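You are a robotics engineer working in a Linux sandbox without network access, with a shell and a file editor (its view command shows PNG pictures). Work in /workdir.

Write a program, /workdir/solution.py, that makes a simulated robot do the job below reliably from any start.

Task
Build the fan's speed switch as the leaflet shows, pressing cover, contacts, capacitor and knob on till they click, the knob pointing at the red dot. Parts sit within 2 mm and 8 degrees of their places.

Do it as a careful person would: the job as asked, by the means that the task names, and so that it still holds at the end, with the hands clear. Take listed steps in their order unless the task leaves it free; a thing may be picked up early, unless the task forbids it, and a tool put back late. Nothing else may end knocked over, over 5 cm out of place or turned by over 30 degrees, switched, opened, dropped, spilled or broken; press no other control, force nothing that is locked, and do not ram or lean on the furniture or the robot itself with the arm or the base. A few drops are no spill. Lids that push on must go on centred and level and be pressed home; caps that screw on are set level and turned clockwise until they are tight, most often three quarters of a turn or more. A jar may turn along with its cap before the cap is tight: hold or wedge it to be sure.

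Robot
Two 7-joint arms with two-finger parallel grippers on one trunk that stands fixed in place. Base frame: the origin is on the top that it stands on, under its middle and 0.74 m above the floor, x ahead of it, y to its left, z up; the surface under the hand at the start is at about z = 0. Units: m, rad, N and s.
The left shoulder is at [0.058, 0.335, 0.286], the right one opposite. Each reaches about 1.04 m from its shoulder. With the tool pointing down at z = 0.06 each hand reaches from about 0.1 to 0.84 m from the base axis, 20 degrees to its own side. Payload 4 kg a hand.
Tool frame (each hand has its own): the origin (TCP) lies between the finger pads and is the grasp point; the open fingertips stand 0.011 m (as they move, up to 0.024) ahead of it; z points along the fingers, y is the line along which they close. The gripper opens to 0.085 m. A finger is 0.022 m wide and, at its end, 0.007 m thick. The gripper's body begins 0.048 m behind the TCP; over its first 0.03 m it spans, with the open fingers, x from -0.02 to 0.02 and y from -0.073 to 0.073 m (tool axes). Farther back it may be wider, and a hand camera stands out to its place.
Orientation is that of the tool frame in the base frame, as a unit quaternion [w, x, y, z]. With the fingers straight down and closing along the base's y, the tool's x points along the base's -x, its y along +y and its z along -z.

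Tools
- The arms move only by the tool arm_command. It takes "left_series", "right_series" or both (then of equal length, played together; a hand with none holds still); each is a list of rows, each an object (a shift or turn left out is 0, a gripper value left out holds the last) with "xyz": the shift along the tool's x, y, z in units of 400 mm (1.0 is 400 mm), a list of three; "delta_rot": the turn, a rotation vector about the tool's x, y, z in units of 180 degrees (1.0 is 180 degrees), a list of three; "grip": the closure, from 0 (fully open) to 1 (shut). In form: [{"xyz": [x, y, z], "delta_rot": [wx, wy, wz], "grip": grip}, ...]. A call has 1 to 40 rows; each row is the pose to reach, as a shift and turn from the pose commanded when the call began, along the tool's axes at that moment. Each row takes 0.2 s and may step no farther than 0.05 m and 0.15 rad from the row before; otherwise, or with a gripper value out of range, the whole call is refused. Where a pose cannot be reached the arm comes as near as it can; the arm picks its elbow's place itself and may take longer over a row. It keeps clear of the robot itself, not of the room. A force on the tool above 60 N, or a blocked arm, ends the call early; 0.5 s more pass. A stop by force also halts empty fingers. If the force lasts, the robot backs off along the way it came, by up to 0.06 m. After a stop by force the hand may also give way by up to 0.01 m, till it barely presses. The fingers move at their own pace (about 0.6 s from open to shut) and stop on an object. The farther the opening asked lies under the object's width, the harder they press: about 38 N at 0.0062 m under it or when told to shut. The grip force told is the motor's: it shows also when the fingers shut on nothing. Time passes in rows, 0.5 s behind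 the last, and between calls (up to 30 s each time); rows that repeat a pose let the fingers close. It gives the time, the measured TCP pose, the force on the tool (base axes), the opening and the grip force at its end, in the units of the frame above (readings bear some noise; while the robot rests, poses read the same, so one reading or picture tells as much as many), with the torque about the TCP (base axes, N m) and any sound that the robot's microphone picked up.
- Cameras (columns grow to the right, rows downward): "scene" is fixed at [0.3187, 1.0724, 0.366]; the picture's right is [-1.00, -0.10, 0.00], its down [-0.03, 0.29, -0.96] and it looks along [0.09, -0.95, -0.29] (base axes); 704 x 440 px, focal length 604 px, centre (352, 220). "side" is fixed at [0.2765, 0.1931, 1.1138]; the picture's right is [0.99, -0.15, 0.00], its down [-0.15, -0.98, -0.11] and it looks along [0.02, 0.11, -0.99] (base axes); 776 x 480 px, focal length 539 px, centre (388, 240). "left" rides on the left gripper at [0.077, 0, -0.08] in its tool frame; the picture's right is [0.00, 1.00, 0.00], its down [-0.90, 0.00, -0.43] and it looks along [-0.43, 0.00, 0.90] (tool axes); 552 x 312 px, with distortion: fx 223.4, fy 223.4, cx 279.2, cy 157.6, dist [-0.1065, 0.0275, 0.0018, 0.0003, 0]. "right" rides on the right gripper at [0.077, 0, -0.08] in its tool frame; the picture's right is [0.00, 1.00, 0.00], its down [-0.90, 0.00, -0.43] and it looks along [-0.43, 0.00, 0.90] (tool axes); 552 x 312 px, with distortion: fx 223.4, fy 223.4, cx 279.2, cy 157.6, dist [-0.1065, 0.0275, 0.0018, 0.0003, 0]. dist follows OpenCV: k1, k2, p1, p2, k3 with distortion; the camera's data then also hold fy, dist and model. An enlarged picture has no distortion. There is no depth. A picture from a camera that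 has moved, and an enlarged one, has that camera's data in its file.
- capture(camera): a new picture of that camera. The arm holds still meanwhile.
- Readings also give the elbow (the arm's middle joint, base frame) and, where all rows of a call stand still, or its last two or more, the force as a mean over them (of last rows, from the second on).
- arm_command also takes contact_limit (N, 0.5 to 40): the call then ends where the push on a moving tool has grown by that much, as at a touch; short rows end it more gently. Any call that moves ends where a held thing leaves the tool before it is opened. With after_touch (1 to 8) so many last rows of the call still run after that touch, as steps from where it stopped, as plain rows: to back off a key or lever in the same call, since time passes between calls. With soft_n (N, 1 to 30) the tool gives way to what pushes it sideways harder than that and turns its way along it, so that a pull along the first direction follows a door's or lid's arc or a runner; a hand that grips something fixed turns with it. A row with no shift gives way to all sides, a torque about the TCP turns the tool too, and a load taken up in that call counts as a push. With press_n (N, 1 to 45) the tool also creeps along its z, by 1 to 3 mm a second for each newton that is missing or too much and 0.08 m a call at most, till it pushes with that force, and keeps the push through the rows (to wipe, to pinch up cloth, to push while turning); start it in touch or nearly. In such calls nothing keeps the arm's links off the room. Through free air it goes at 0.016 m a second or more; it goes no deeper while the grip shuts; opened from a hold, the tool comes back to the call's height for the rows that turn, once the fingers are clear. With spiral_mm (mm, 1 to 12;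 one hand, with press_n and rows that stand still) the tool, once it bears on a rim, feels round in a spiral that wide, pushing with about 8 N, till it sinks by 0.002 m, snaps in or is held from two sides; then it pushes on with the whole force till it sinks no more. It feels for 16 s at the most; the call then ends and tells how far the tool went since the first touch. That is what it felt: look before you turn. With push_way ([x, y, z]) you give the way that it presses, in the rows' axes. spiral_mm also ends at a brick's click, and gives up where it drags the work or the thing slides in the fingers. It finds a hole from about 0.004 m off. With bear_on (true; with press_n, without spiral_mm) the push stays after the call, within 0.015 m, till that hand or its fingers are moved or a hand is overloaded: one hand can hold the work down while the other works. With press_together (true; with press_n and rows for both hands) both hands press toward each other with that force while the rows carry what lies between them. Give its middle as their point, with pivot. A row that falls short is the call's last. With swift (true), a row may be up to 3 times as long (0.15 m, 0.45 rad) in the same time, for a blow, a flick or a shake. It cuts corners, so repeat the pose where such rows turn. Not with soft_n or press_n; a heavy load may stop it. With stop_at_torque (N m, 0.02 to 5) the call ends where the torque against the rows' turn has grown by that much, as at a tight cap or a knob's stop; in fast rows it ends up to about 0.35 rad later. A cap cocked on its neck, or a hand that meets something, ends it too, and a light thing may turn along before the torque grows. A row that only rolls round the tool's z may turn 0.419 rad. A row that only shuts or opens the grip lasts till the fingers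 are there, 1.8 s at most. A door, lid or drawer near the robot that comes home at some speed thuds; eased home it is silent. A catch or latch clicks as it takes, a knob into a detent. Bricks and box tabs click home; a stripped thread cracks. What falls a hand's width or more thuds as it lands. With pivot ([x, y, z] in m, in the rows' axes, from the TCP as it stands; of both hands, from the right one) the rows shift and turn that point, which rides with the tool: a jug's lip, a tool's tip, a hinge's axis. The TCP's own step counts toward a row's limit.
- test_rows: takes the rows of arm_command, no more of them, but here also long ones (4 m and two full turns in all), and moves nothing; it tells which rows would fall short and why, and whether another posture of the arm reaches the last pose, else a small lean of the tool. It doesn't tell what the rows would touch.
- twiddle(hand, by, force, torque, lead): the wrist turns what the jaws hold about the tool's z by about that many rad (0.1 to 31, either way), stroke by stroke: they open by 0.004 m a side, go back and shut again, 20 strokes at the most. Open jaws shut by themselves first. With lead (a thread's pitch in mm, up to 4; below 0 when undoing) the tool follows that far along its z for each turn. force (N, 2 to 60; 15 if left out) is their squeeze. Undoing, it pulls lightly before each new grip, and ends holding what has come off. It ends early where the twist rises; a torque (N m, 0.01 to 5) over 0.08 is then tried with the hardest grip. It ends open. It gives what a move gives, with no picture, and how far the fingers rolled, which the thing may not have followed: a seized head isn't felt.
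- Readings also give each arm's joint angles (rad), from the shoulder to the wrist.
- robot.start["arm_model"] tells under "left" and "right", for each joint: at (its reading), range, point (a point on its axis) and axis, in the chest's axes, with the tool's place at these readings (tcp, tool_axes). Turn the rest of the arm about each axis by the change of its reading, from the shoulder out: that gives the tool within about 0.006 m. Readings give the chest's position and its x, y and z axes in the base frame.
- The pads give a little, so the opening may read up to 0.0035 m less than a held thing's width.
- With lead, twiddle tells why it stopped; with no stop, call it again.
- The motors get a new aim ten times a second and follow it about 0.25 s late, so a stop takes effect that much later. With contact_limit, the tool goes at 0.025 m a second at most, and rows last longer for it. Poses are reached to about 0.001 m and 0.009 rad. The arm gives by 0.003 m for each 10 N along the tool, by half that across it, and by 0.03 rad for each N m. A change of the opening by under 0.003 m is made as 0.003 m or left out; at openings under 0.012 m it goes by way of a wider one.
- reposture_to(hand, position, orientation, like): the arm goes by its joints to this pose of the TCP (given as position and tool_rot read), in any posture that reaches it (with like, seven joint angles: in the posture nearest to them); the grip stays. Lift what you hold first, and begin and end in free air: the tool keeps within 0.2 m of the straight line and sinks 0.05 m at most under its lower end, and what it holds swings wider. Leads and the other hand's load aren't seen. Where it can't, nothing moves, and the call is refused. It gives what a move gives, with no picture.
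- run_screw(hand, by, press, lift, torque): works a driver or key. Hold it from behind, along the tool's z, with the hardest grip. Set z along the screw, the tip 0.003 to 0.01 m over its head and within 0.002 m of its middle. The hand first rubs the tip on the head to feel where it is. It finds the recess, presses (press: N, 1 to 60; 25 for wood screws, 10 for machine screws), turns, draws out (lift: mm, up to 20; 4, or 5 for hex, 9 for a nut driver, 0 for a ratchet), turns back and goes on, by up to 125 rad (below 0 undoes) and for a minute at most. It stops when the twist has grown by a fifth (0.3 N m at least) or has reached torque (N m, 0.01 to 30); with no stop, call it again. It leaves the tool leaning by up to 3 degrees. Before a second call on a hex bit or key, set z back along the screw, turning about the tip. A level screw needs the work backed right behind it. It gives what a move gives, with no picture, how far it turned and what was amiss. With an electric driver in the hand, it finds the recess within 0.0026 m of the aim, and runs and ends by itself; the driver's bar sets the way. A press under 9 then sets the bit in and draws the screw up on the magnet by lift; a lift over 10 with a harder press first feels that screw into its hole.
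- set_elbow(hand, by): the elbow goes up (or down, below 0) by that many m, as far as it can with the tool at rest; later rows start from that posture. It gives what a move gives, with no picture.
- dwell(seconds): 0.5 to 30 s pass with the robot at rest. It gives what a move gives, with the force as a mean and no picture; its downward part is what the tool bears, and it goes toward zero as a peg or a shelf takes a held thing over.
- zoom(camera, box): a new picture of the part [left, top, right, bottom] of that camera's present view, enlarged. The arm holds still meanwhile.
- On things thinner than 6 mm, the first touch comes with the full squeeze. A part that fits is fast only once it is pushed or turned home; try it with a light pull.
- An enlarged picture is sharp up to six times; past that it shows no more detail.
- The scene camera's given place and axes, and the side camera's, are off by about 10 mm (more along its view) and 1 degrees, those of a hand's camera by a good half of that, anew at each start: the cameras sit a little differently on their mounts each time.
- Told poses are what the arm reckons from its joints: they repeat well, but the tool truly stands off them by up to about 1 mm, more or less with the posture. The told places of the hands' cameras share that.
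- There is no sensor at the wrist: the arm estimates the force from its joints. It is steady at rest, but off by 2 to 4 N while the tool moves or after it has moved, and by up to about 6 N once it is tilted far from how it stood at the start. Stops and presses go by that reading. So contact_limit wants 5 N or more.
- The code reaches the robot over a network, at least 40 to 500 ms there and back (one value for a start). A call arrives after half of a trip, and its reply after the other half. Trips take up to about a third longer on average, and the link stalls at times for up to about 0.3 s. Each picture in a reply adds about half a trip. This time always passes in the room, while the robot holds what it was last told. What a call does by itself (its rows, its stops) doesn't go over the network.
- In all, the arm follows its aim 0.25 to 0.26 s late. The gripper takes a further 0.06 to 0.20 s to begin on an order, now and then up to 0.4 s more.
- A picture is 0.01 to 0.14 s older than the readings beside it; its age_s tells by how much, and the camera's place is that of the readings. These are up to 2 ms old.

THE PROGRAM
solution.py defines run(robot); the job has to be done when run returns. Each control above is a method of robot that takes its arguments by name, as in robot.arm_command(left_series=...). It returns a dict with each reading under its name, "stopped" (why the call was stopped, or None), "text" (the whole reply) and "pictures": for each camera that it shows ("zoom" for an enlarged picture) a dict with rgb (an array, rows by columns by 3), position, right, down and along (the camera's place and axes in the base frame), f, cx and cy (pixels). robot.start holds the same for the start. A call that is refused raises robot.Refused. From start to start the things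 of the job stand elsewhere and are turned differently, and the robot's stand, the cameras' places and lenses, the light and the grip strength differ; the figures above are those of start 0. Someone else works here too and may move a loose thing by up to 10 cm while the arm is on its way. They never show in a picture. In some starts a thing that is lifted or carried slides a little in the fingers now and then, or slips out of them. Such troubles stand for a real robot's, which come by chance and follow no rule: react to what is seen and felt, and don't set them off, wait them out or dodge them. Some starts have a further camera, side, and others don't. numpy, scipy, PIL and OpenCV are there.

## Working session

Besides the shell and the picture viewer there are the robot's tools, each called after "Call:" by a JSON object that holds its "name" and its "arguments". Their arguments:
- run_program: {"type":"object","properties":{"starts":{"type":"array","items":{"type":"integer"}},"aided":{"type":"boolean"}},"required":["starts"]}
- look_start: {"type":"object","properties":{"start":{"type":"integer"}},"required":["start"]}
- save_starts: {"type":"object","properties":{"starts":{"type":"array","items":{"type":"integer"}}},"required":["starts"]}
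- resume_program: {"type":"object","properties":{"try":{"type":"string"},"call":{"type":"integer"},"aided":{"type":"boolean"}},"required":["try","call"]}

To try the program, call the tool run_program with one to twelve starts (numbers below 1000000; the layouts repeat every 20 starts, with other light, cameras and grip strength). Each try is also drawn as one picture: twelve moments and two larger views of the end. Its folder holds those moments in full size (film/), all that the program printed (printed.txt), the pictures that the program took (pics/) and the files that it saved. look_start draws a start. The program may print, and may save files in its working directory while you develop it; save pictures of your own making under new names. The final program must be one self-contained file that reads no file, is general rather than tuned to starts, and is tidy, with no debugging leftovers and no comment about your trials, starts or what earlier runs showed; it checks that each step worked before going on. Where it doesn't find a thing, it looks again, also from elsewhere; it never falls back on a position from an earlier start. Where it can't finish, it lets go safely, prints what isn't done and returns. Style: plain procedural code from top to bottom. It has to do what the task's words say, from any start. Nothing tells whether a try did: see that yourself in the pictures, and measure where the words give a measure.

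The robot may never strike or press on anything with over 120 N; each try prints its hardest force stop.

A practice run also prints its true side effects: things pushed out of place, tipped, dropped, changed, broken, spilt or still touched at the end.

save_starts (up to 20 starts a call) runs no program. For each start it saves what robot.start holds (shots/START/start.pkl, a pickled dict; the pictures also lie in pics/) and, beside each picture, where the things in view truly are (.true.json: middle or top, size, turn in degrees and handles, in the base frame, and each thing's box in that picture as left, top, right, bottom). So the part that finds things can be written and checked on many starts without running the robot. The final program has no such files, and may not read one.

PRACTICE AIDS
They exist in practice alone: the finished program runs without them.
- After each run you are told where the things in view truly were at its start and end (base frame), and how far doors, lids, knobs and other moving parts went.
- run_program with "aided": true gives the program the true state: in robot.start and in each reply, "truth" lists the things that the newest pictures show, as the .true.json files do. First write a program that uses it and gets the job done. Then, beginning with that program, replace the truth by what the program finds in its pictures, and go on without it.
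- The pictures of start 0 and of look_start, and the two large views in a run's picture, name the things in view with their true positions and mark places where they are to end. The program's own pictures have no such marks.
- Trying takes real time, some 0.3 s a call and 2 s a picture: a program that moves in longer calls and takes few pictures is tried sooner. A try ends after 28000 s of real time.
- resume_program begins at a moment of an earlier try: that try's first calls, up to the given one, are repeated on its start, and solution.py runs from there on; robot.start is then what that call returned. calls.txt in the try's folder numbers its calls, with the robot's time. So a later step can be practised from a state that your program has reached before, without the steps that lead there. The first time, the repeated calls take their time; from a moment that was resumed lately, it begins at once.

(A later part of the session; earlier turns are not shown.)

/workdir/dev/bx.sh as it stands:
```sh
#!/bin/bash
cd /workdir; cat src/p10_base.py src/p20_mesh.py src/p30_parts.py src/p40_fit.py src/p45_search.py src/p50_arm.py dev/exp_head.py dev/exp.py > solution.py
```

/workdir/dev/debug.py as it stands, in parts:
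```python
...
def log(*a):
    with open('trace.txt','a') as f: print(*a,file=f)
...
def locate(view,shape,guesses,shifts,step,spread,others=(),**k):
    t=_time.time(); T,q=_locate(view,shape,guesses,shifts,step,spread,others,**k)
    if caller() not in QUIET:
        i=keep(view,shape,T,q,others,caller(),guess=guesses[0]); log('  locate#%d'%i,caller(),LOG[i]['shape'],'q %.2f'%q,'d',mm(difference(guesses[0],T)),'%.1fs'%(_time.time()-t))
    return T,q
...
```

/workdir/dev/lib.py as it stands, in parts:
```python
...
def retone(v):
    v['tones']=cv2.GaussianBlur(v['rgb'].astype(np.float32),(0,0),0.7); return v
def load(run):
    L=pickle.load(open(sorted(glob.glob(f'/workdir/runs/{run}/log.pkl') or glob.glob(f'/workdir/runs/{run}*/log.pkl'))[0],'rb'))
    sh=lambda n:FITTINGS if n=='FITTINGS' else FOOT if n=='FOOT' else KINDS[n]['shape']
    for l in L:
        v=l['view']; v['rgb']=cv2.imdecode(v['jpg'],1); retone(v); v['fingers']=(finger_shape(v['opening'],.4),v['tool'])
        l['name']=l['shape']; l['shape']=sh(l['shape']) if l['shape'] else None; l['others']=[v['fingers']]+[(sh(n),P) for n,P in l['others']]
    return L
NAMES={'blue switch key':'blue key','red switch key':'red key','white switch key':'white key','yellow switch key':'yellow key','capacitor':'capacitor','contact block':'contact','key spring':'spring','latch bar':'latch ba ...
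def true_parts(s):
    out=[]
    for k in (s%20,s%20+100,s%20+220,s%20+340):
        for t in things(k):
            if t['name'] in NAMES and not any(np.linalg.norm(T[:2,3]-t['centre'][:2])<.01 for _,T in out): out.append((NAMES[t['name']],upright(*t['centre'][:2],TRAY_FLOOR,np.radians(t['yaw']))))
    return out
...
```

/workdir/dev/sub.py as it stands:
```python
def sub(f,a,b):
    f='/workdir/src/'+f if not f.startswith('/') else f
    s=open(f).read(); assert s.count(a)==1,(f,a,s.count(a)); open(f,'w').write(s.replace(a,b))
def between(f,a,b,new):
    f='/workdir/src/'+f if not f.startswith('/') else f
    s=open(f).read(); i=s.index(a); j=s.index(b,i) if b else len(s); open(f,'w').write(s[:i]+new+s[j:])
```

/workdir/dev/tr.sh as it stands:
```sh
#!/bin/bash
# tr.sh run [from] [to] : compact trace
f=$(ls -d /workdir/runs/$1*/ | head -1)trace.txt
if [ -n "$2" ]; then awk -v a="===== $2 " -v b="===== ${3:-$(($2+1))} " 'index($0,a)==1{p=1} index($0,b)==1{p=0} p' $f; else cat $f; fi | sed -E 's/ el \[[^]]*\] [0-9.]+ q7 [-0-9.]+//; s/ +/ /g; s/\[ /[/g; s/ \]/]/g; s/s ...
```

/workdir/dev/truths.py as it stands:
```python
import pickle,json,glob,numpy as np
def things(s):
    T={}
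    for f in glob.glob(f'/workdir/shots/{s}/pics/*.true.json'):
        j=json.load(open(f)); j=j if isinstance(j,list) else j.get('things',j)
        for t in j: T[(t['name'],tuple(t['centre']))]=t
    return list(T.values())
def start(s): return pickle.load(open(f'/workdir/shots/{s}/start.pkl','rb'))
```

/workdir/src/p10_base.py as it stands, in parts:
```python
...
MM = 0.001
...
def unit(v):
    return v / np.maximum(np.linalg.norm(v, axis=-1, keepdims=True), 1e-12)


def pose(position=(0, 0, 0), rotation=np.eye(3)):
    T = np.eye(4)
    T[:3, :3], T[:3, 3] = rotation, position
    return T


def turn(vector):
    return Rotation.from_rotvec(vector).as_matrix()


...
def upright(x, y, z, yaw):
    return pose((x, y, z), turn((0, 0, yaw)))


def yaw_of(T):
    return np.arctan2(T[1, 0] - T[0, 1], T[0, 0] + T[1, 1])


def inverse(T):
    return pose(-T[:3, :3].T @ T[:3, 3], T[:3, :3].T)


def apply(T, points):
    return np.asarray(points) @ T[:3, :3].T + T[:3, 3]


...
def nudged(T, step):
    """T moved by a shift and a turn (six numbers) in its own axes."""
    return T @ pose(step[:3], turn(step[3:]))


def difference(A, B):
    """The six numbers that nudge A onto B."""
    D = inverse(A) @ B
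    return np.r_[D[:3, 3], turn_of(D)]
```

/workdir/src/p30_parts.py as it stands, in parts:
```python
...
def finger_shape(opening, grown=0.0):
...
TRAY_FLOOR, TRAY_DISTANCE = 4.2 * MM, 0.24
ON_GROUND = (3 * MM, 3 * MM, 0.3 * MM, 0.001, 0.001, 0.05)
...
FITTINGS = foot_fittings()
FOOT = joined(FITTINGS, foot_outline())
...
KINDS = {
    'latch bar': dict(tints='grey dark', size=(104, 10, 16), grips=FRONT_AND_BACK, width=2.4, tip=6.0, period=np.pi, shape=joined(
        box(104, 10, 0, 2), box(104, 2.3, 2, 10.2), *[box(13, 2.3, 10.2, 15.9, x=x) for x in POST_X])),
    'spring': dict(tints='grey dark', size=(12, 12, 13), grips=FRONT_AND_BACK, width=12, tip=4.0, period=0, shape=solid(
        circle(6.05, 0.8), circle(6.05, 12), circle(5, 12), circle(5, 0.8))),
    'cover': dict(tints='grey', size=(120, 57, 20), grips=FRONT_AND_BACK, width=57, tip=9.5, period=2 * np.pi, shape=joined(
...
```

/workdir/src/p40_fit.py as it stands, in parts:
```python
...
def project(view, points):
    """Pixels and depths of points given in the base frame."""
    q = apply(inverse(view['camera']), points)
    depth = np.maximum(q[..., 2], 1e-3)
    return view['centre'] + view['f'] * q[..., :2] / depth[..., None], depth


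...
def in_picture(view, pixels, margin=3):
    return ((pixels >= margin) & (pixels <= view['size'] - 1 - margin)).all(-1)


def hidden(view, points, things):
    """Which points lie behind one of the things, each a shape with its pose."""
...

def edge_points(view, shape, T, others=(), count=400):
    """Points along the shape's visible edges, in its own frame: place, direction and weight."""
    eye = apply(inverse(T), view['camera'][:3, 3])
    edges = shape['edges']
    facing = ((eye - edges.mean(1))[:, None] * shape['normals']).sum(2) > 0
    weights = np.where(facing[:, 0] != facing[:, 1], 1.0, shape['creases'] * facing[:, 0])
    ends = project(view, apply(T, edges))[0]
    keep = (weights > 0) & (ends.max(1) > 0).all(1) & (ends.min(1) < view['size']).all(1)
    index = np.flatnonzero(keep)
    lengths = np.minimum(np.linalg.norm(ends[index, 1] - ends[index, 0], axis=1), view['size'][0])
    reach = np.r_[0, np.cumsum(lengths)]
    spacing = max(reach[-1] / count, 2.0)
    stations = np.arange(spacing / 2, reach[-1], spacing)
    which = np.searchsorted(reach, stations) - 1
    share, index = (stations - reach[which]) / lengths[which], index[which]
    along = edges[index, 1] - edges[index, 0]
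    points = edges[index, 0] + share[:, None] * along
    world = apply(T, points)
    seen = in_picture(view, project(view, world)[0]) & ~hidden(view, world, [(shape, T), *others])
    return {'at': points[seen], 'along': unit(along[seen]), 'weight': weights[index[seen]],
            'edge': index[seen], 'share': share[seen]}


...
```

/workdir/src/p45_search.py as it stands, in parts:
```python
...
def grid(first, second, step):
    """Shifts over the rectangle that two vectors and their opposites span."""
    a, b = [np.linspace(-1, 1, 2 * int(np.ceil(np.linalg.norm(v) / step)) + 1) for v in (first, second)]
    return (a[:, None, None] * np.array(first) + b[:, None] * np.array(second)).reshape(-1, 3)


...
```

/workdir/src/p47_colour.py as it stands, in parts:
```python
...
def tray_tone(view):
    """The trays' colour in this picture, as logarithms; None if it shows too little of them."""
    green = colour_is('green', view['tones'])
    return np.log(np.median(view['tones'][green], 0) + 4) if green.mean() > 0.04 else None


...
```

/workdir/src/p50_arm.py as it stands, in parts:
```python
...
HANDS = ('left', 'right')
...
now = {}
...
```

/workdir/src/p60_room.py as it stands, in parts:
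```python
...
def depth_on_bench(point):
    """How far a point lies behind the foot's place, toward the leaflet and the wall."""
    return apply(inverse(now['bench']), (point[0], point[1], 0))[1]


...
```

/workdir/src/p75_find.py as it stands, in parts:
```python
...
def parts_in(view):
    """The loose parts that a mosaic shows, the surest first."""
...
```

View /workdir/dev/m.png

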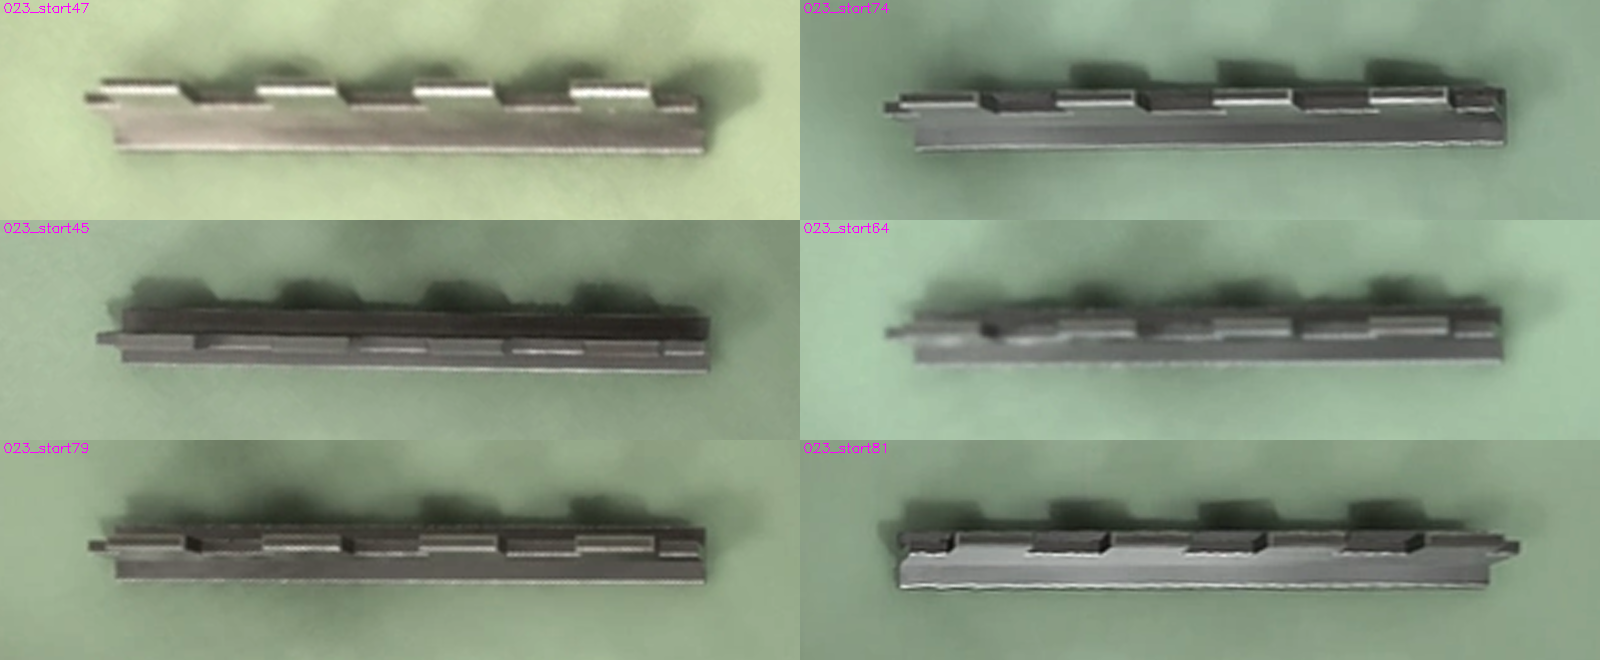

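```bash
cd /workdir; cat > /tmp/o.py <<'E'
import re,glob,numpy as np,collections
np.set_printoptions(suppress=True,linewidth=200,precision=1)
D=collections.defaultdict(list); H=collections.defaultdict(list)
for f in sorted(glob.glob('/workdir/runs/0[12]*/trace.txt')):
    if int(f.split('/')[-2][:3])<17: continue
    for blk in open(f).read().split('===== ')[1:]:
        kind=' '.join(blk.split('\n')[0].split(' t ')[0].split()[1:]); kind='key' if 'key' in kind else kind
        lines=blk.split('\n')
        for i,l in enumerate(lines):
            if l.startswith('  out') and 'send' in lines[i-1]:
                o=np.array(re.findall(r'\[([^\]]*)\]',l)[0].split(),float); e=np.array(re.findall(r'err \[([^\]]*)\]',lines[i-1])[0].split(),float); F=np.array(re.findall(r'F \[([^\]]*)\]',lines[i-1])[0].split(','),float)
                D[kind].append((o[2],np.hypot(*o[:2]),np.hypot(*F[:2]),F[2],'spiral' in lines[i-1]))
            if l.startswith('  hold') and 'TRUE' in l:
                t=np.array(re.findall(r'TRUE \[([^\]]*)\]',l)[0].split(),float); H[kind].append((*t,float(l.split()[-1])))
for k,v in D.items():
    v=np.array(v); print(k,len(v)); 
    o=np.argsort(v[:,0])
    print('  z  ',np.percentile(v[:,0],[0,10,50,90,100]),'top',[tuple(r) for r in v[o[-6:]].round(1).tolist()])
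    print('  lat',np.percentile(v[:,1],[50,90,100]),'Flat',np.percentile(v[:,2],[50,90,100]))
    h=np.array(H[k]); print('  true hold mean',h.mean(0),'min',h.min(0),'max',h.max(0))
E
python /tmp/o.py; dev/tr.sh 023_start81 4 5 | grep -v "locate\|odd truth\|mosaic\|parts" | cut -c1-230 | tail -42 | head -30
```

```text
latch bar 17
  z   [-0.4  0.2  0.6  1.1  3.4] top [(0.8, 0.4, 3.9, 2.9, 0.0), (0.9, 0.5, 2.4, -1.3, 0.0), (1.0, 0.7, 1.0, 2.3, 0.0), (1.0, 0.2, 2.1, 2.2, 0.0), (1.3, 2.0, 1.0, 1.0, 1.0), (3.4, 0.7, 1.6, 1.7, 0.0)]
  lat [0.6 1.  2. ] Flat [1.7 3.5 3.9]
  true hold mean [ 0.2 -0.   0.1  0.1] min [-1.1 -0.8 -0.6  0. ] max [3.4 0.5 0.8 1. ]
spring 69
  z   [-2.   0.1  0.7 17.  28.1] top [(22.5, 0.6, 1.0, 0.2, 0.0), (25.3, 0.1, 2.4, 1.1, 0.0), (25.5, 0.2, 0.4, 0.0, 0.0), (26.1, 0.8, 0.8, 0.8, 0.0), (26.4, 0.6, 2.8, 1.5, 0.0), (28.1, 0.4, 3.7, -0.5, 0.0)]
  lat [0.4 0.9 4.8] Flat [1.4 2.9 4.5]
  true hold mean [-0.3  0.1  0.   0.2] min [-2.  -0.9 -1.8  0. ] max [1.6 0.9 1.1 1. ]
key 64
  z   [ 0.   0.4  0.8 11.9 13.3] top [(12.3, 0.6, 1.7, 2.0, 0.0), (12.6, 0.8, 0.7, -1.2, 0.0), (12.6, 0.7, 3.4, -0.3, 0.0), (12.8, 0.6, 1.3, 1.6, 0.0), (12.8, 1.6, 2.2, 0.2, 0.0), (13.3, 1.0, 1.6, 0.6, 0.0)]
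  lat [0.8 1.3 2.4] Flat [1.6 3.8 6.7]
  true hold mean [-0.2  0.1  0.2  0.1] min [-1.6 -0.8 -1.2  0. ] max [0.8 1.1 1.3 1. ]
cover 14
  z   [0.9 1.  1.2 2.  2.1] top [(1.3, 0.4, 0.9, 2.2, 0.0), (1.4, 0.4, 5.5, 3.8, 0.0), (1.5, 0.6, 2.3, 2.3, 0.0), (1.9, 0.4, 1.3, 0.5, 0.0), (2.0, 0.8, 2.2, 4.0, 0.0), (2.1, 0.3, 1.9, 1.8, 0.0)]
  lat [0.5 0.8 0.8] Flat [1.4 2.3 5.5]
  true hold mean [0.2 0.  0.1 0.2] min [-0.6 -0.5 -0.7  0. ] max [1.  0.8 0.7 1. ]
contact 46
  z   [0.7 1.6 1.9 5.8 6.3] top [(5.8, 0.3, 2.6, 2.0, 0.0), (5.9, 0.2, 2.2, 2.1, 0.0), (5.9, 0.5, 1.0, 1.0, 0.0), (5.9, 0.9, 2.0, 0.7, 0.0), (6.1, 0.3, 0.6, -0.1, 0.0), (6.3, 0.9, 1.1, 0.5, 0.0)]
  lat [0.6 1.2 1.4] Flat [ 2.   4.8 10.5]
  true hold mean [0.2 0.1 0.2 1.1] min [-1.9 -1.3 -0.4  0. ] max [2.1 0.7 2.1 3. ]
capacitor 26
  z   [3.7 3.9 5.6 6.1 6.4] top [(5.8, 0.5, 1.3, 0.9, 0.0), (5.8, 0.4, 1.7, 1.0, 0.0), (6.0, 0.2, 0.8, 0.2, 0.0), (6.2, 0.3, 0.6, 1.1, 0.0), (6.4, 0.8, 2.0, 3.9, 0.0), (6.4, 0.2, 1.0, 1.2, 0.0)]
  lat [0.9 1.3 1.5] Flat [1.8 5.4 6.5]
  true hold mean [ 0.2  0.  -0.2  0.2] min [-1.  -0.7 -0.7  0. ] max [1.8 0.9 0.5 1. ]
knob 12
  z   [ 2.3  2.3  2.6 13.9 14.1] top [(2.7, 1.1, 2.5, 4.5, 0.0), (3.1, 2.1, 0.4, -0.7, 1.0), (3.4, 2.2, 3.0, 2.6, 1.0), (13.0, 0.4, 1.7, -0.7, 0.0), (14.0, 0.2, 1.0, 2.5, 0.0), (14.1, 0.5, 1.1, -0.7, 0.0)]
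  lat [0.9 2.  2.2] Flat [1.5 3.4 3.9]
  true hold mean [-0.3  0.1 -0.1  0.1] min [-2.5 -0.5 -0.7  0. ] max [2.2 0.5 0.7 1. ]
 unreachable left go_over [([-69, -248, 170], 30, [0.0, 0.0])] row 6, 7 (row 6: the arm would meet the other arm; short by 0.095 m and 0.035 rad; another postur
 unreachable left go_over [([21, -338, 170], 0, [0.0, 0.0])] row 6, 7 (row 6: the arm would meet the other arm; short by 0.151 m and 0.087 rad; no clear postu
 unreachable left go_over [([51, -218, 170], 30, [0.0, 0.0])] row 5, 6 (row 5: the arm would meet the other arm; short by 0.029 m and 0.017 rad; no clear postu
 unreachable left go_over [([-9, -218, 170], 60, [0.0, 0.0])] row 5, 6 (row 5: the arm would meet the other arm; short by 0.069 m and 0.0 rad; another posture 
 unreachable left go_over [([-39, -338, 170], 60, [0.0, 0.0])] row 5, 6, 7 (row 5: the arm would meet the other arm; short by 0.05 m and 0.0 rad; no clear postu
 unreachable left go_over [([-69, -308, 170], 0, [0.0, 0.0])] row 6, 7 (row 6: the arm would meet the other arm; short by 0.151 m and 0.087 rad; another postur
 send l go_over 10 gap 0.0850 to [328.8 142. 186.4] err [0.1 -0.7 -0.1] F [0.2, -0.5, -0.1] op 0.0851 t 1103.6
 send l go_over 10 gap 0.0850 to [166.9 -90.8 176.6] err [-0.5 -0. -0.2] F [-0.3, 0.0, -1.3] op 0.0851 t 1106.5
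 send l go_over 9 gap 0.0850 to [-69.2 -188.4 170.] err [-0.2 0.4 0.6] F [0.3, -2.5, -1.1] op 0.0851 t 1109.2
 send l park 10 to [180.9 -58.1 177.5] err [0.4 0.3 0.2] F [0.0, -1.5, -0.4] op 0.0851 t 1115.1
 send l park 10 to [325.7 179.1 188.1] err [-0.2 0.6 -0.2] F [-0.5, -1.1, -0.6] op 0.0851 t 1118.0
 send l park 9 to [303.1 447.4 200.] err [0.4 -0.2 0.1] F [-0.2, -1.8, -1.1] op 0.0851 t 1120.6
 unreachable right go_over [([151, 354, 170], 180, [0.0, 0.0])] row 7, 8 (row 7: the arm would meet the other arm; short by 0.055 m and 0.017 rad; no clear post
 unreachable right go_over [([151, 324, 170], 180, [0.0, 0.0])] row 7, 8 (row 7: the arm would meet the other arm; short by 0.035 m and 0.017 rad; no clear post
 unreachable right go_over [([121, 354, 170], 180, [0.0, 0.0])] row 7, 8 (row 7: the arm would meet the other arm; short by 0.091 m and 0.035 rad; no clear post
 unreachable right go_over [([121, 324, 170], 180, [0.0, 0.0])] row 7, 8 (row 7: the arm would meet the other arm; short by 0.07 m and 0.035 rad; no clear postu
 unreachable right go_over [([151, 354, 170], -150, [0.0, 0.0])] row 7, 8 (row 7: the arm would meet the other arm; short by 0.053 m and 0.052 rad; no clear post
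 send r go_over 11 gap 0.0850 to [379.5 -331.5 186.8] err [-0.1 0.5 -0.7] F [0.8, -1.4, -1.4] op 0.0851 t 1126.3
 send r go_over 11 gap 0.0850 to [302.6 -22.9 178.] err [-0.2 0. 0.1] F [0.2, -1.0, -1.6] op 0.0851 t 1129.3
 send r go_over 11 gap 0.0850 to [180.9 293.7 170.] err [-0.2 -0. 0.2] F [0.6, -1.1, -0.9] op 0.0851 t 1132.4
 send r go_over 14 gap 0.0850 to [296.2 -140. 170.] err [-0.1 -0.5 0.4] F [0.1, 0.3, -0.3] op 0.0851 t 1140.5
 send r go_over 14 gap 0.0850 to [270.7 -468.2 170.] err [0.2 0.2 -0.6] F [1.4, -0.7, -1.3] op 0.0851 t 1144.2
 send r go_over 13 gap 0.0850 to [-40.5 -475.9 170.] err [0.4 0.1 -0.1] F [0.9, -0.9, 0.1] op 0.0851 t 1147.7
 set_elbow 0.09999999999999998 [-1.449, -0.154, 0.651, 2.489, 0.133, 0.777, -1.143] [0.0461, -0.2709, 0.7019] None 1150.7
 send r go_over 11 gap 0.0850 to [183.8 -541.2 169.8] err [0.9 0.9 0.4] F [0.1, -1.3, -1.7] op 0.0851 t 1157.4
 send r go_over 10 gap 0.0850 to [334.8 -404.9 169.9] err [-0.7 -0.5 -0.4] F [1.5, -1.6, -1.8] op 0.0851 t 1160.2
 send r go_over 10 gap 0.0850 to [381.5 -108. 170.] err [0.7 -1. 0.4] F [1.5, -1.8, -1.1] op 0.0851 t 1163.2
 set_elbow 0.09999999999999998 [0.265, 0.401, -0.442, 1.887, 0.208, 0.901, -0.805] [0.2181, -0.293, 0.6741] None 1164.7
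 choose pick_up right cost 18.0 gap 24 lean [0. -0.] rolls [2.43 0.36] 2.5s
 send r pick_up 14 gap 0.0240 to [417.6 -47.1 134.] err [-4.5 -9.4 20.7] F [1.5, -0.6, -1.1] op 0.0237 ['the right upper arm leant on something, up to 73 N', 'hardest press of base, trunk or arm so far: 73 N', 'stops so far: 1', '
```

```bash
cd /workdir; grep -n "leant\|TROUBLE\|mount" runs/023_start81/trace.txt | cut -c1-420 | head -20; python - <<'E'
import pickle,numpy as np
exec(open('/workdir/dev/lib.py').read())
for r in ['023_start81','023_start74','023_start64','023_start79','023_start47','022_start58']:
    import glob
    s=pickle.load(open(sorted(glob.glob(f'/workdir/runs/{r}/state*.pkl'))[0],'rb')); now.update(s)
    print(r,s['bench'][:3,3],np.degrees(yaw_of(s['bench'])),{h:round(depth_on_bench(s['base'][h]),3) for h in HANDS})
    import re
    el=[(l.split()[1],np.array(re.findall(r' el \[([^\]]*)\]',l)[0].split(),float),'leant' in l) for l in open(f'/workdir/runs/{r}/trace.txt') if l.startswith('    send')]
    for h in 'lr':
        d=[(round(depth_on_bench(e),3),round(apply(inverse(s['bench']),e)[0],2),e[2],b) for a,e,b in el if a==h]
        d.sort(reverse=True); print('  ',h,[tuple(map(float,x)) for x in d[:7]], [tuple(map(float,x)) for x in d if x[3]][:5])
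E
```

```text
27:  mount left 4 rms 0.27 [ 2.8  0.3  7.4  6.8  3.5 -5.7] foot [233.  -89.3   0. ] -100.38
111:!!! TROUBLE do_step the spring is not in its place
215:  mount right 4 rms 0.18 [ 0.6 -6.2  2.5  0.8 -2.5 -2.2] foot [233.5 -88.3   0. ] -99.65
252:!!! TROUBLE travel the left arm does not reach its goal
254:!!! TROUBLE travel the left arm does not reach its goal
285:!!! TROUBLE travel the left arm does not reach its goal
319:!!! TROUBLE travel the left arm does not reach its goal
321:!!! TROUBLE travel the left arm does not reach its goal
382:!!! TROUBLE travel the left arm does not reach its goal
384:!!! TROUBLE travel the left arm does not reach its goal
385:!!! TROUBLE find_part no spring is to be seen
488:!!! TROUBLE travel the left arm does not reach its goal
490:!!! TROUBLE travel the left arm does not reach its goal
521:!!! TROUBLE travel the left arm does not reach its goal
576:!!! TROUBLE find_part no spring is to be seen
679:!!! TROUBLE sight_part the spring is not where it was
789:    send r pick_up 14 gap 0.0240  to [417.6 -47.1 134. ] err [-4.5 -9.4 20.7] F [1.5, -0.6, -1.1] op 0.0237 el [ 0.28 -0.28  0.64] 0.10 q7 0.271 ['the right upper arm leant on something, up to 73 N', 'hardest press of base, trunk or arm so far: 73 N', 'stops so far: 1', 'stopped in row 12 (right hand): the arm was blocked (upper arm on something outside); the commanded pose is now the measured one'] t 1174.4
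790:!!! TROUBLE travel a move was stopped: stopped in row 12 (right hand): the arm was blocked (upper arm on something outside); the commanded pose is now the measured one
792:    send r pick_up 8 gap 0.0240  to [431.8 -23.1 127.4] err [-12.9 -18.5  28.8] F [0.0, -1.8, -0.9] op 0.0237 el [ 0.28 -0.27  0.64] 0.09 q7 0.553 ['the right upper arm leant on something, up to 76 N', 'hardest press of base, trunk or arm so far: 75 N', 'stops so far: 2', 'stopped in row 4 (right hand): the arm was blocked (upper arm on something outside); the commanded pose is now the measured one'] t 1177.6
793:!!! TROUBLE travel a move was stopped: stopped in row 4 (right hand): the arm was blocked (upper arm on something outside); the commanded pose is now the measured one
023_start81 [ 0.233 -0.089  0.   ] -99.0 {'left': np.float64(-0.236), 'right': np.float64(-0.133)}
   l [(-0.027, -0.22, 0.61, 0.0), (-0.041, -0.11, 0.54, 0.0), (-0.045, -0.07, 0.49, 0.0), (-0.045, -0.07, 0.49, 0.0), (-0.048, -0.29, 0.65, 0.0), (-0.048, -0.29, 0.65, 0.0), (-0.062, -0.24, 0.64, 0.0)] []
   r [(0.093, 0.1, 0.6, 0.0), (0.085, 0.17, 0.64, 1.0), (0.085, 0.17, 0.63, 1.0), (0.076, 0.18, 0.64, 1.0), (0.075, 0.17, 0.64, 1.0), (0.057, 0.12, 0.63, 0.0), (0.032, 0.22, 0.67, 0.0)] [(0.085, 0.17, 0.64, 1.0), (0.085, 0.17, 0.63, 1.0), (0.076, 0.18, 0.64, 1.0), (0.075, 0.17, 0.64, 1.0)]
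023_start74 [0.189 0.129 0.   ] -92.99999999999999 {'left': np.float64(-0.139), 'right': np.float64(-0.104)}
   l [(0.07, -0.22, 0.65, 0.0), (0.07, -0.22, 0.65, 0.0), (0.04, -0.22, 0.67, 0.0), (0.006, -0.1, 0.67, 0.0), (-0.002, -0.06, 0.66, 0.0), (-0.002, -0.07, 0.67, 0.0), (-0.002, -0.07, 0.67, 0.0)] []
   r [(0.069, 0.34, 0.65, 0.0), (0.069, 0.34, 0.64, 0.0), (0.069, 0.33, 0.64, 0.0), (0.069, 0.33, 0.64, 0.0), (0.038, 0.31, 0.65, 0.0), (0.038, 0.31, 0.65, 0.0), (0.034, 0.25, 0.62, 0.0)] []
023_start64 [ 0.215 -0.085  0.   ] -72.0 {'left': np.float64(-0.019), 'right': np.float64(-0.223)}
   l [(0.281, -0.46, 0.58, 0.0), (0.275, -0.41, 0.58, 0.0), (0.274, -0.5, 0.58, 0.0), (0.272, -0.43, 0.59, 0.0), (0.271, -0.53, 0.58, 0.0), (0.268, -0.49, 0.59, 0.0), (0.258, -0.55, 0.58, 0.0)] []
   r [(0.038, 0.03, 0.58, 0.0), (0.031, -0.02, 0.56, 0.0), (0.031, -0.02, 0.55, 0.0), (0.031, -0.02, 0.55, 0.0), (0.031, -0.02, 0.55, 0.0), (0.022, 0.01, 0.58, 0.0), (0.009, -0.01, 0.58, 0.0)] []
023_start79 [0.188 0.124 0.   ] -89.99999999999999 {'left': np.float64(-0.128), 'right': np.float64(-0.128)}
   l [(0.082, -0.25, 0.65, 0.0), (0.082, -0.25, 0.65, 0.0), (0.042, -0.23, 0.67, 0.0), (0.012, -0.22, 0.68, 0.0), (0.002, -0.07, 0.66, 0.0), (0.002, -0.07, 0.66, 0.0), (0.002, -0.08, 0.67, 0.0)] []
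   r [(0.042, 0.31, 0.64, 0.0), (0.042, 0.31, 0.64, 0.0), (0.032, 0.3, 0.64, 0.0), (0.032, 0.3, 0.64, 0.0), (0.012, 0.3, 0.65, 0.0), (0.012, 0.29, 0.65, 0.0), (-0.008, 0.35, 0.68, 0.0)] []
023_start47 [0.399 0.205 0.   ] -150.0 {'left': np.float64(-0.278), 'right': np.float64(0.294)}
   l [(-0.036, 0.23, 0.63, 0.0), (-0.036, 0.23, 0.63, 0.0), (-0.045, 0.23, 0.64, 0.0), (-0.045, 0.23, 0.64, 0.0), (-0.06, 0.03, 0.59, 0.0), (-0.073, 0.26, 0.65, 0.0), (-0.073, 0.26, 0.65, 0.0)] []
   r [(0.095, 0.37, 0.6, 0.0), (0.086, 0.36, 0.6, 0.0), (0.086, 0.36, 0.59, 0.0)] []
022_start58 [ 0.368 -0.184  0.   ] -51.0 {'left': np.float64(0.084), 'right': np.float64(-0.331)}
   l [] []
   r [(-0.104, 0.05, 0.61, 0.0), (-0.104, 0.05, 0.61, 0.0), (-0.106, -0.1, 0.64, 0.0), (-0.106, -0.1, 0.64, 0.0), (-0.108, 0.01, 0.63, 0.0), (-0.108, 0.01, 0.63, 0.0), (-0.114, -0.11, 0.64, 0.0)] []
```

View /workdir/runs/023_start81/film.png

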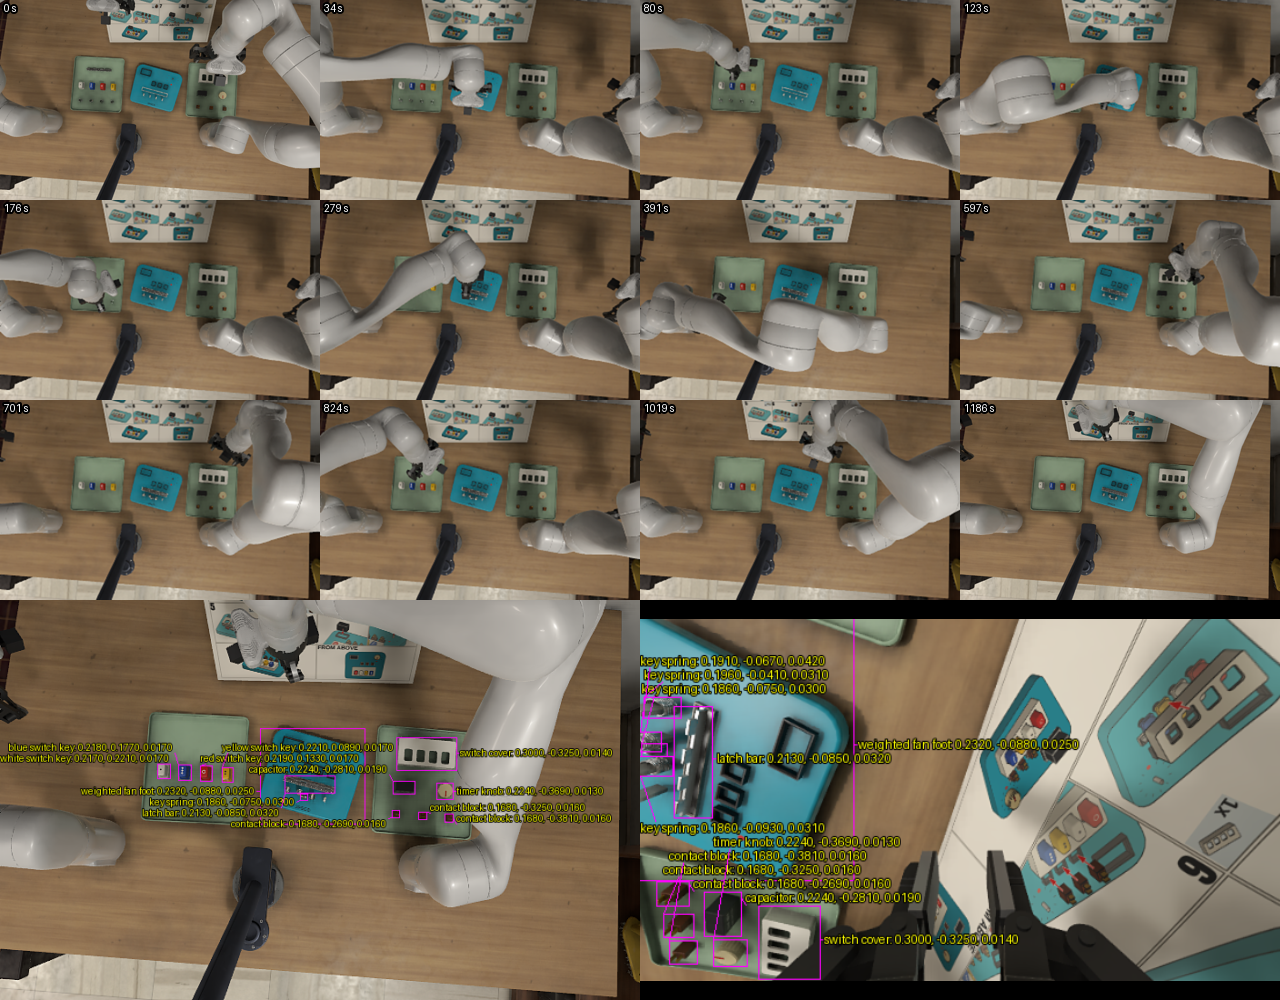

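```bash
cd /workdir; python - <<'E'
import pickle,numpy as np,re,glob
exec(open('/workdir/dev/lib.py').read())
for d in sorted(glob.glob('/workdir/runs/02[0-3]_*')+glob.glob('/workdir/runs/01[789]_*')):
    st=sorted(glob.glob(d+'/state*.pkl'))
    if not st: continue
    s=pickle.load(open(st[0],'rb')); now.update(s)
    el=[(l.split()[1],l.split()[2],np.array(re.findall(r' el \[([^\]]*)\]',l)[0].split(),float),'leant' in l) for l in open(d+'/trace.txt') if l.startswith('    send')]
    out=[]
    for h in 'lr':
        best={}
        for a,c,e,b in el:
            if a==h and e[2]>0.605:
                x=(round(float(depth_on_bench(e)),3),float(e[2]))
                if c not in best or x>best[c]: best[c]=x
        out+= [(h,c,*x) for c,x in best.items() if x[0]>0.0]
    print(d[-11:],'yaw',round(np.degrees(yaw_of(s['bench']))),out)
E
```

```text
020_start39 yaw -90 [('l', 'calibrate', 0.031, 0.68), ('l', 'pick_up', 0.081, 0.65), ('r', 'pick_up', 0.041, 0.64)]
020_start41 yaw -99 [('r', 'pick_up', 0.051, 0.65)]
021_start40 yaw -135 []
021_start43 yaw -138 []
021_start54 yaw -93 [('l', 'pick_up', 0.071, 0.65), ('r', 'go_over', 0.026, 0.63), ('r', 'hover', 0.021, 0.67), ('r', 'pick_up', 0.08, 0.64)]
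021_start58 yaw -51 []
021_start61 yaw -99 [('r', 'pick_up', 0.058, 0.65)]
022_start58 yaw -51 []
023_start45 yaw -141 []
023_start47 yaw -150 []
023_start64 yaw -72 [('l', 'park', 0.003, 0.71), ('l', 'go_over', 0.046, 0.64), ('l', 'calibrate', 0.052, 0.65), ('l', 'hover', 0.08, 0.64), ('l', 'set_in', 0.09, 0.63), ('l', 'let_go', 0.09, 0.63), ('l', 'lift_clear', 0.087, 0.64), ('l', 'press_home', 0.087, 0.65)]
023_start74 yaw -93 [('l', 'draw_in', 0.006, 0.67), ('l', 'calibrate', 0.04, 0.67), ('l', 'pick_up', 0.07, 0.65), ('r', 'go_over', 0.005, 0.64), ('r', 'calibrate', 0.025, 0.62), ('r', 'hover', 0.014, 0.62), ('r', 'lift_clear', 0.025, 0.64), ('r', 'set_in', 0.013, 0.61), ('r', 'let_go', 0.013, 0.61), ('r', 'pick_up', 0.069, 0.65), ('r', 'press_home', 0.034, 0.62)]
023_start79 yaw -90 [('l', 'calibrate', 0.042, 0.67), ('l', 'pick_up', 0.082, 0.65), ('l', 'hover', 0.002, 0.68), ('l', 'set_in', 0.002, 0.66), ('l', 'let_go', 0.002, 0.66), ('r', 'pick_up', 0.042, 0.64)]
023_start81 yaw -99 [('r', 'go_over', 0.057, 0.63), ('r', 'pick_up', 0.085, 0.64)]
```

```bash
cd /workdir; cat dev/t_find.py dev/t_sits.py; python - <<'E'
exec(open('dev/sub.py').read())
sub('p40_fit.py','''    seen = in_picture(view, project(view, world)[0]) & ~hidden(view, world, [(shape, T), *others])
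    return {'at': points[seen], 'along': unit(along[seen]), 'weight': weights[index[seen]],
            'edge': index[seen], 'share': share[seen]}
''','''    seen = in_picture(view, project(view, world)[0]) & ~hidden(view, world, [(shape, T), *others])
    ends, weights = ends[index[seen]], weights[index[seen]]
    return {'at': points[seen], 'along': unit(along[seen]), 'weight': balanced(weights, unit(ends[:, 1] - ends[:, 0]))}
''')
sub('p40_fit.py','''def edge_points(view''','''BALANCE=0.5
def balanced(weights, directions):
    """The weights, with more for edges of a rare direction: they alone fix a long part along its length."""
    common = ((directions @ directions.T) ** 2) ** 4 @ weights
    fair = weights / (common + 0.05 * weights.sum()) ** BALANCE
    return fair * weights.sum() / max(fair.sum(), 1e-9)


def edge_points(view''')
E
grep -n "'edge'\]\|'share'\]" src/*.py dev/*.py | head
```

```text
exec(open('/workdir/dev/lib.py').read())
_ta=tint_agreement
for run,i,l in mosaics():
    v=l['view']; v['tray tone']=tray_tone(v); now.update(foot=l['foot'],placed=[]); t=time.time()
    C=[]
    def tint_agreement(view,m,p,b):
        a=_ta(view,m,p,b); C.append((p['kind'],p['pose'],a*refine(view,*thing(p),p['pose'],ON_GROUND,reaches=(1.5,))[1])); return a
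    P=parts_in(v); s=int(run.split('start')[1]); tr=[(k,T) for k,T in true_parts(s) if in_picture(v,project(v,T[:3,3])[0],30)]
    out=[]
    for p in P:
        m=[(k,T) for k,T in tr if k==p['kind'] and np.linalg.norm(T[:3,3]-p['pose'][:3,3])<.004]
        per=KINDS[p['kind']]['period']
        ok=m and (not per or abs((yaw_of(m[0][1])-yaw_of(p['pose'])+per/2)%per-per/2)<.12)
        out.append(('' if ok else 'WRONG-')+'%s %.2f'%(p['kind'][:3],p['score']))
    print(run[4:],i,len(P),'/',len(tr),'' if len(P)==len(tr) else 'MISS','%.0fs'%(time.time()-t),*out[-4:],*[o for o in out if 'WR' in o],'| false',[(k[:3],round(a,2)) for k,T,a in C if a>.3 and not any(k==k2 and np.linalg.norm(T[:3,3]-T2[:3,3])<.004 for k2,T2 in tr)])
exec(open('/workdir/dev/lib.py').read())
import collections
R=collections.defaultdict(list); A=collections.defaultdict(list)
for run in ('020_start39','021_start40','021_start43','021_start54','021_start58','021_start61'):
    L=load(run); now['dot']=-np.pi/2; n=0
    for i,l in enumerate(L):
        if l['tag']=='sits_right':
            k=STEPS[n]['kind'] if l['name']==STEPS[n]['kind'] else None
            e=difference(l['guess'],l['T'])
            T,q=locate(l['view'],l['shape'],[raised(l['guess'],z*MM) for z in np.arange(0,STEPS[n]['guided']+.1 if 'thumbs' in STEPS[n] else .1,.7)],np.zeros((1,3)),.5*MM,(0.1*MM,0.1*MM,1*MM,.02,.02,.05),l['others'])
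            e=difference(l['guess'],T)
            R[k.split()[-1]].append('%.2f(%.1f,%.2f)'%(q,e[2]*1e3,abs(e[3:]).max())); n+=1
        if l['tag']=='sight_foot':
            for st in STEPS[n+1:n+2]:
                seat=l['T']@seat_of(st); sh=KINDS[st['kind']]['shape']
                if not in_picture(l['view'],project(l['view'],corners_of(st['kind'],seat))[0]).all(): continue
                o=l['others']+[(FITTINGS,l['T'])]
                if len(edge_points(l['view'],sh,seat,o)['at'])<80: continue
                T,q=locate(l['view'],sh,[raised(seat,z*MM) for z in np.arange(0,st['guided']+.1 if 'thumbs' in st else .1,.7)],np.zeros((1,3)),.5*MM,(0.1*MM,0.1*MM,1*MM,.02,.02,.05),o)
                A[st['kind'].split()[-1]].append(round(q,2))
for k in R: print(k,sorted(R[k])[:9],'ABSENT',sorted(A[k])[::-1][:8])
dev/geo.py:45:            d=D[:,pts['edge'],0]*(1-pts['share'][:,None])+D[:,pts['edge'],1]*pts['share'][:,None]
```

```bash
cd /workdir; cat > dev/t_bal.py <<'E'
exec(open('/workdir/dev/lib.py').read())
import collections,os
runs=[os.path.basename(d) for d in sorted(glob.glob('/workdir/runs/02[0-3]_*'))]
def tru(l):
    k=l['name']; c=apply(l['T'],(0,0,KINDS[k]['size'][2]/2*MM))
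    ts=[t for t in l['truth'] or [] if NAMES.get(t['name'])==k]
    return min(ts,key=lambda t:np.linalg.norm(t['centre']-c)) if ts else None
Ls=[(r,load(r)) for r in runs]
rng=np.random.default_rng(0)
for B in (0,0.5,0.8):
    BALANCE=B; R=collections.defaultdict(list); rng=np.random.default_rng(0)
    for r,L in Ls:
        for i,l in enumerate(L):
            if l['tag']!='sight_part': continue
            t=tru(l)
            if t is None or np.linalg.norm(t['centre'][:2]-l['T'][:2,3])>.02: continue
            k=l['name']; T0=pose((*t['centre'][:2],l['T'][2,3]),l['T'][:3,:3]); span=(12 if k=='latch bar' else 5)*MM
            for rep in range(3 if k=='latch bar' else 1):
                G=nudged(T0,np.r_[rng.uniform(-1,1,2)*np.array([span*.7,3*MM]),0,0,0,rng.uniform(-.03,.03)])
                gs=[pose(G[:3,3],turn((0,0,y))@G[:3,:3]) for y in (0,-.03,.03,-.06,.06)]
                T,q=locate(l['view'],l['shape'],gs,grid(span*G[:3,0],5*MM*G[:3,1],.6*MM),.6*MM,ON_GROUND,l['others'])
                e=difference(T0,T)[:2]*1e3
                R['key' if 'key' in k else k].append((abs(e[0]),abs(e[1]),q))
                if abs(e).max()>2.6: print('   off',B,r,i,k,e.round(1),round(q,2))
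    for k,v in R.items():
        v=np.array(v); print(B,k,len(v),'rms',np.sqrt((v[:,:2]**2).mean(0)).round(2),'max',v[:,:2].max(0).round(1),'q',np.percentile(v[:,2],[0,5,50]).round(2))
E
time python dev/t_bal.py
```

```text
Still running in the background as job /tmp/bash_jobs.1000/628977c6e317 (pid 5906).
```

```bash
cat /tmp/bash_jobs.1000/628977c6e317/stdout; tail -3 /tmp/bash_jobs.1000/628977c6e317/stderr; free -m
```

```text
real	11m4.617s
user	0m6.669s
sys	3m39.417s
               total        used        free      shared  buff/cache   available
Mem:            3984         238        3844          13          51        3746
Swap:              0           0           0
```

```bash
cd /workdir; cat >> dev/lib.py <<'E'
def each(pat,*tags):
    import os
    sh=lambda n:FITTINGS if n=='FITTINGS' else FOOT if n=='FOOT' else KINDS[n]['shape']
    for d in sorted(sum([glob.glob('/workdir/runs/'+p+'/log.pkl') for p in pat.split()],[])):
        run=d.split('/')[-2]
        for i,l in enumerate(pickle.load(open(d,'rb'))):
            if l['tag'] not in tags: continue
            l=dict(l); v=l['view']=dict(l['view']); v['rgb']=cv2.imdecode(v['jpg'],1); retone(v); v['fingers']=(finger_shape(v['opening'],.4),v['tool'])
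            l['name']=l['shape']; l['shape']=sh(l['shape']) if l['shape'] else None; l['others']=[v['fingers']]+[(sh(n),P) for n,P in l['others']]
            yield run,i,l
def tru(l):
    k=l['name']; c=apply(l['T'],(0,0,KINDS[k]['size'][2]/2*MM))
    ts=[t for t in l['truth'] or [] if NAMES.get(t['name'])==k]
    return min(ts,key=lambda t:np.linalg.norm(t['centre']-c)) if ts else None
E
cat > dev/t_bal.py <<'E'
exec(open('/workdir/dev/lib.py').read())
import collections,os
for B in eval(sys.argv[1]):
    BALANCE=B; R=collections.defaultdict(list); rng=np.random.default_rng(0)
    for r,i,l in each('02[0-3]_*','sight_part'):
            t=tru(l)
            if t is None or np.linalg.norm(t['centre'][:2]-l['T'][:2,3])>.02: continue
            k=l['name']; T0=pose((*t['centre'][:2],l['T'][2,3]),l['T'][:3,:3]); span=(12 if k=='latch bar' else 5)*MM
            for rep in range(3 if k=='latch bar' else 1):
                G=nudged(T0,np.r_[rng.uniform(-1,1,2)*np.array([span*.7,3*MM]),0,0,0,rng.uniform(-.03,.03)])
                gs=[pose(G[:3,3],turn((0,0,y))@G[:3,:3]) for y in (0,-.03,.03,-.06,.06)]
                T,q=locate(l['view'],l['shape'],gs,grid(span*G[:3,0],5*MM*G[:3,1],.6*MM),.6*MM,ON_GROUND,l['others'])
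                e=difference(T0,T)[:2]*1e3
                R['key' if 'key' in k else k].append((abs(e[0]),abs(e[1]),q))
                if abs(e).max()>2.6: print('   off',B,r,i,k,e.round(1),round(q,2))
    for k,v in R.items():
        v=np.array(v); print(B,k,len(v),'rms',np.sqrt((v[:,:2]**2).mean(0)).round(2),'max',v[:,:2].max(0).round(1),'q',np.percentile(v[:,2],[0,5,50]).round(2))
E
export OMP_NUM_THREADS=1 OPENBLAS_NUM_THREADS=1; time (python dev/t_bal.py 0,0.5 > /tmp/a.txt & python dev/t_bal.py 0.8, > /tmp/b.txt; wait); cat /tmp/a.txt /tmp/b.txt
```

```text
   off 0 023_start47 6 latch bar [-7.5  6.1] 0.63
   off 0 023_start64 7 latch bar [13. -5.] 0.4
   off 0 023_start79 12 latch bar [ 0.3 -4.1] 0.46
0 latch bar 81 rms [1.8  1.27] max [13.   6.1] q [0.4  0.66 0.75]
0 spring 105 rms [0.79 0.55] max [2.3 1.5] q [0.53 0.57 0.65]
0 key 97 rms [0.61 0.71] max [1.7 1.9] q [0.6  0.69 0.81]
0 cover 24 rms [0.61 0.56] max [1.1 1.3] q [0.86 0.89 0.93]
0 contact 58 rms [0.77 0.78] max [1.9 2. ] q [0.65 0.72 0.77]
0 capacitor 20 rms [0.67 0.58] max [1.5 1.3] q [0.71 0.78 0.87]
0 knob 16 rms [0.78 0.94] max [1.8 1.9] q [0.61 0.62 0.69]
   off 0.5 023_start47 6 latch bar [-7.5  6.1] 0.58
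0.5 latch bar 81 rms [1.06 1.04] max [7.5 6.1] q [0.58 0.66 0.73]
0.5 spring 105 rms [0.78 0.55] max [2.3 1.5] q [0.53 0.57 0.65]
0.5 key 97 rms [0.61 0.71] max [1.7 1.9] q [0.61 0.69 0.81]
0.5 cover 24 rms [0.61 0.56] max [1.1 1.3] q [0.87 0.89 0.93]
0.5 contact 58 rms [0.77 0.76] max [1.9 2. ] q [0.64 0.72 0.77]
0.5 capacitor 20 rms [0.67 0.58] max [1.5 1.3] q [0.7  0.77 0.86]
0.5 knob 16 rms [0.78 0.94] max [1.8 1.9] q [0.61 0.62 0.69]
0.8 latch bar 81 rms [0.68 0.79] max [1.9 2.1] q [0.63 0.65 0.72]
0.8 spring 105 rms [0.79 0.55] max [2.3 1.5] q [0.53 0.57 0.65]
0.8 key 97 rms [0.61 0.71] max [1.7 1.9] q [0.61 0.69 0.81]
0.8 cover 24 rms [0.61 0.56] max [1.1 1.3] q [0.87 0.89 0.93]
0.8 contact 58 rms [0.77 0.76] max [1.9 2. ] q [0.63 0.72 0.76]
0.8 capacitor 20 rms [0.67 0.58] max [1.5 1.3] q [0.69 0.76 0.86]
0.8 knob 16 rms [0.78 0.94] max [1.8 1.8] q [0.61 0.61 0.69]
real	1m0.794s
user	1m31.401s
sys	0m1.032s
```

```bash
cd /workdir; cat > dev/t_find.py <<'E'
exec(open('/workdir/dev/lib.py').read())
BALANCE=float(sys.argv[2]) if len(sys.argv)>2 else 0.8
for run,i,l in each(sys.argv[1],'mosaic'):
    if i>110 or (run=='023_start81' and i>10): continue
    v=l['view']; v['tray tone']=tray_tone(v) if tray_tone(v) is not None else v['tray tone']; now.update(foot=l['foot'],bench=l.get('bench',l['foot']),placed=l.get('placed',[]),dot=-np.pi/2); t=time.time()
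    P=parts_in(v); s=int(run.split('start')[1])
    tr=[(NAMES[t['name']],upright(*t['centre'][:2],TRAY_FLOOR,np.radians(t['yaw']))) for t in l['truth'] if t['name'] in NAMES and t['foot_top_z'][0]<.01] if l.get('truth') else true_parts(s)
    out=[]
    for p in P:
        m=[np.linalg.norm(T[:2,3]-p['pose'][:2,3]) for k,T in tr+true_parts(s) if k==p['kind']]
        e=min(m+[1])*1e3
        if e>2.5 or p['score']<.5 or 'bar' in p['kind']: out.append('%s %.2f e%.1f'%(p['kind'][:3],p['score'],e))
    print(run[4:],i,len(P),'%.0fs'%(time.time()-t),*out)
E
export OMP_NUM_THREADS=1 OPENBLAS_NUM_THREADS=1; time (python dev/t_find.py '01[46]_*' > /tmp/a.txt & python dev/t_find.py '017* 02[0-3]_*' > /tmp/b.txt; wait); cat /tmp/a.txt /tmp/b.txt | paste - - 
```

```text
start34 5 9 3s lat 0.65 e1.0	start34 6 6 4s
start34 12 9 3s lat 0.70 e0.8	start34 13 6 2s
start42 5 9 6s lat 0.77 e0.4	start42 6 6 4s
start49 5 9 5s lat 0.55 e0.2	start49 6 6 3s
start59 5 9 3s lat 0.68 e0.5	start59 6 6 3s
start59 12 9 3s lat 0.67 e1.0	start59 13 6 4s
start63 5 9 7s lat 0.64 e0.2	start63 6 6 5s
start78 5 9 3s lat 0.62 e1.1	start78 6 6 4s
start88 5 9 4s lat 0.43 e1.6	start88 6 6 4s
start19 5 9 4s spr 0.65 e3.2 lat 0.59 e1.2	start19 6 6 2s
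start19 12 9 3s lat 0.70 e1.5	start19 13 6 3s
start21 5 9 3s lat 0.52 e0.8	start21 6 6 3s con 0.47 e0.6
start21 12 9 3s lat 0.57 e1.3	start21 13 6 4s
start342 5 9 6s lat 0.57 e1.9	start342 6 6 4s
start78 5 9 3s lat 0.54 e0.8	start78 6 6 4s
start20 5 9 4s lat 0.43 e1.5	start20 6 6 5sTraceback (most recent call last):
  File "/workdir/dev/t_find.py", line 6, in <module>
    P=parts_in(v); s=int(run.split('start')[1])
  File "/workdir/src/p75_find.py", line 62, in parts_in
    built = [(FITTINGS, now['foot']), *placed_things(now['foot'])]
                                       ~~~~~~~~~~~~~^^^^^^^^^^^^^
  File "/workdir/src/p70_foot.py", line 19, in placed_things
    return [(KINDS[step['kind']]['shape'], foot @ seat_of(step)) for step in now['placed'] if step != but]
                   ~~~~^^^^^^^^
TypeError: tuple indices must be integers or slices, not str

real	1m55.087s
user	2m4.227s
sys	0m0.916s
```

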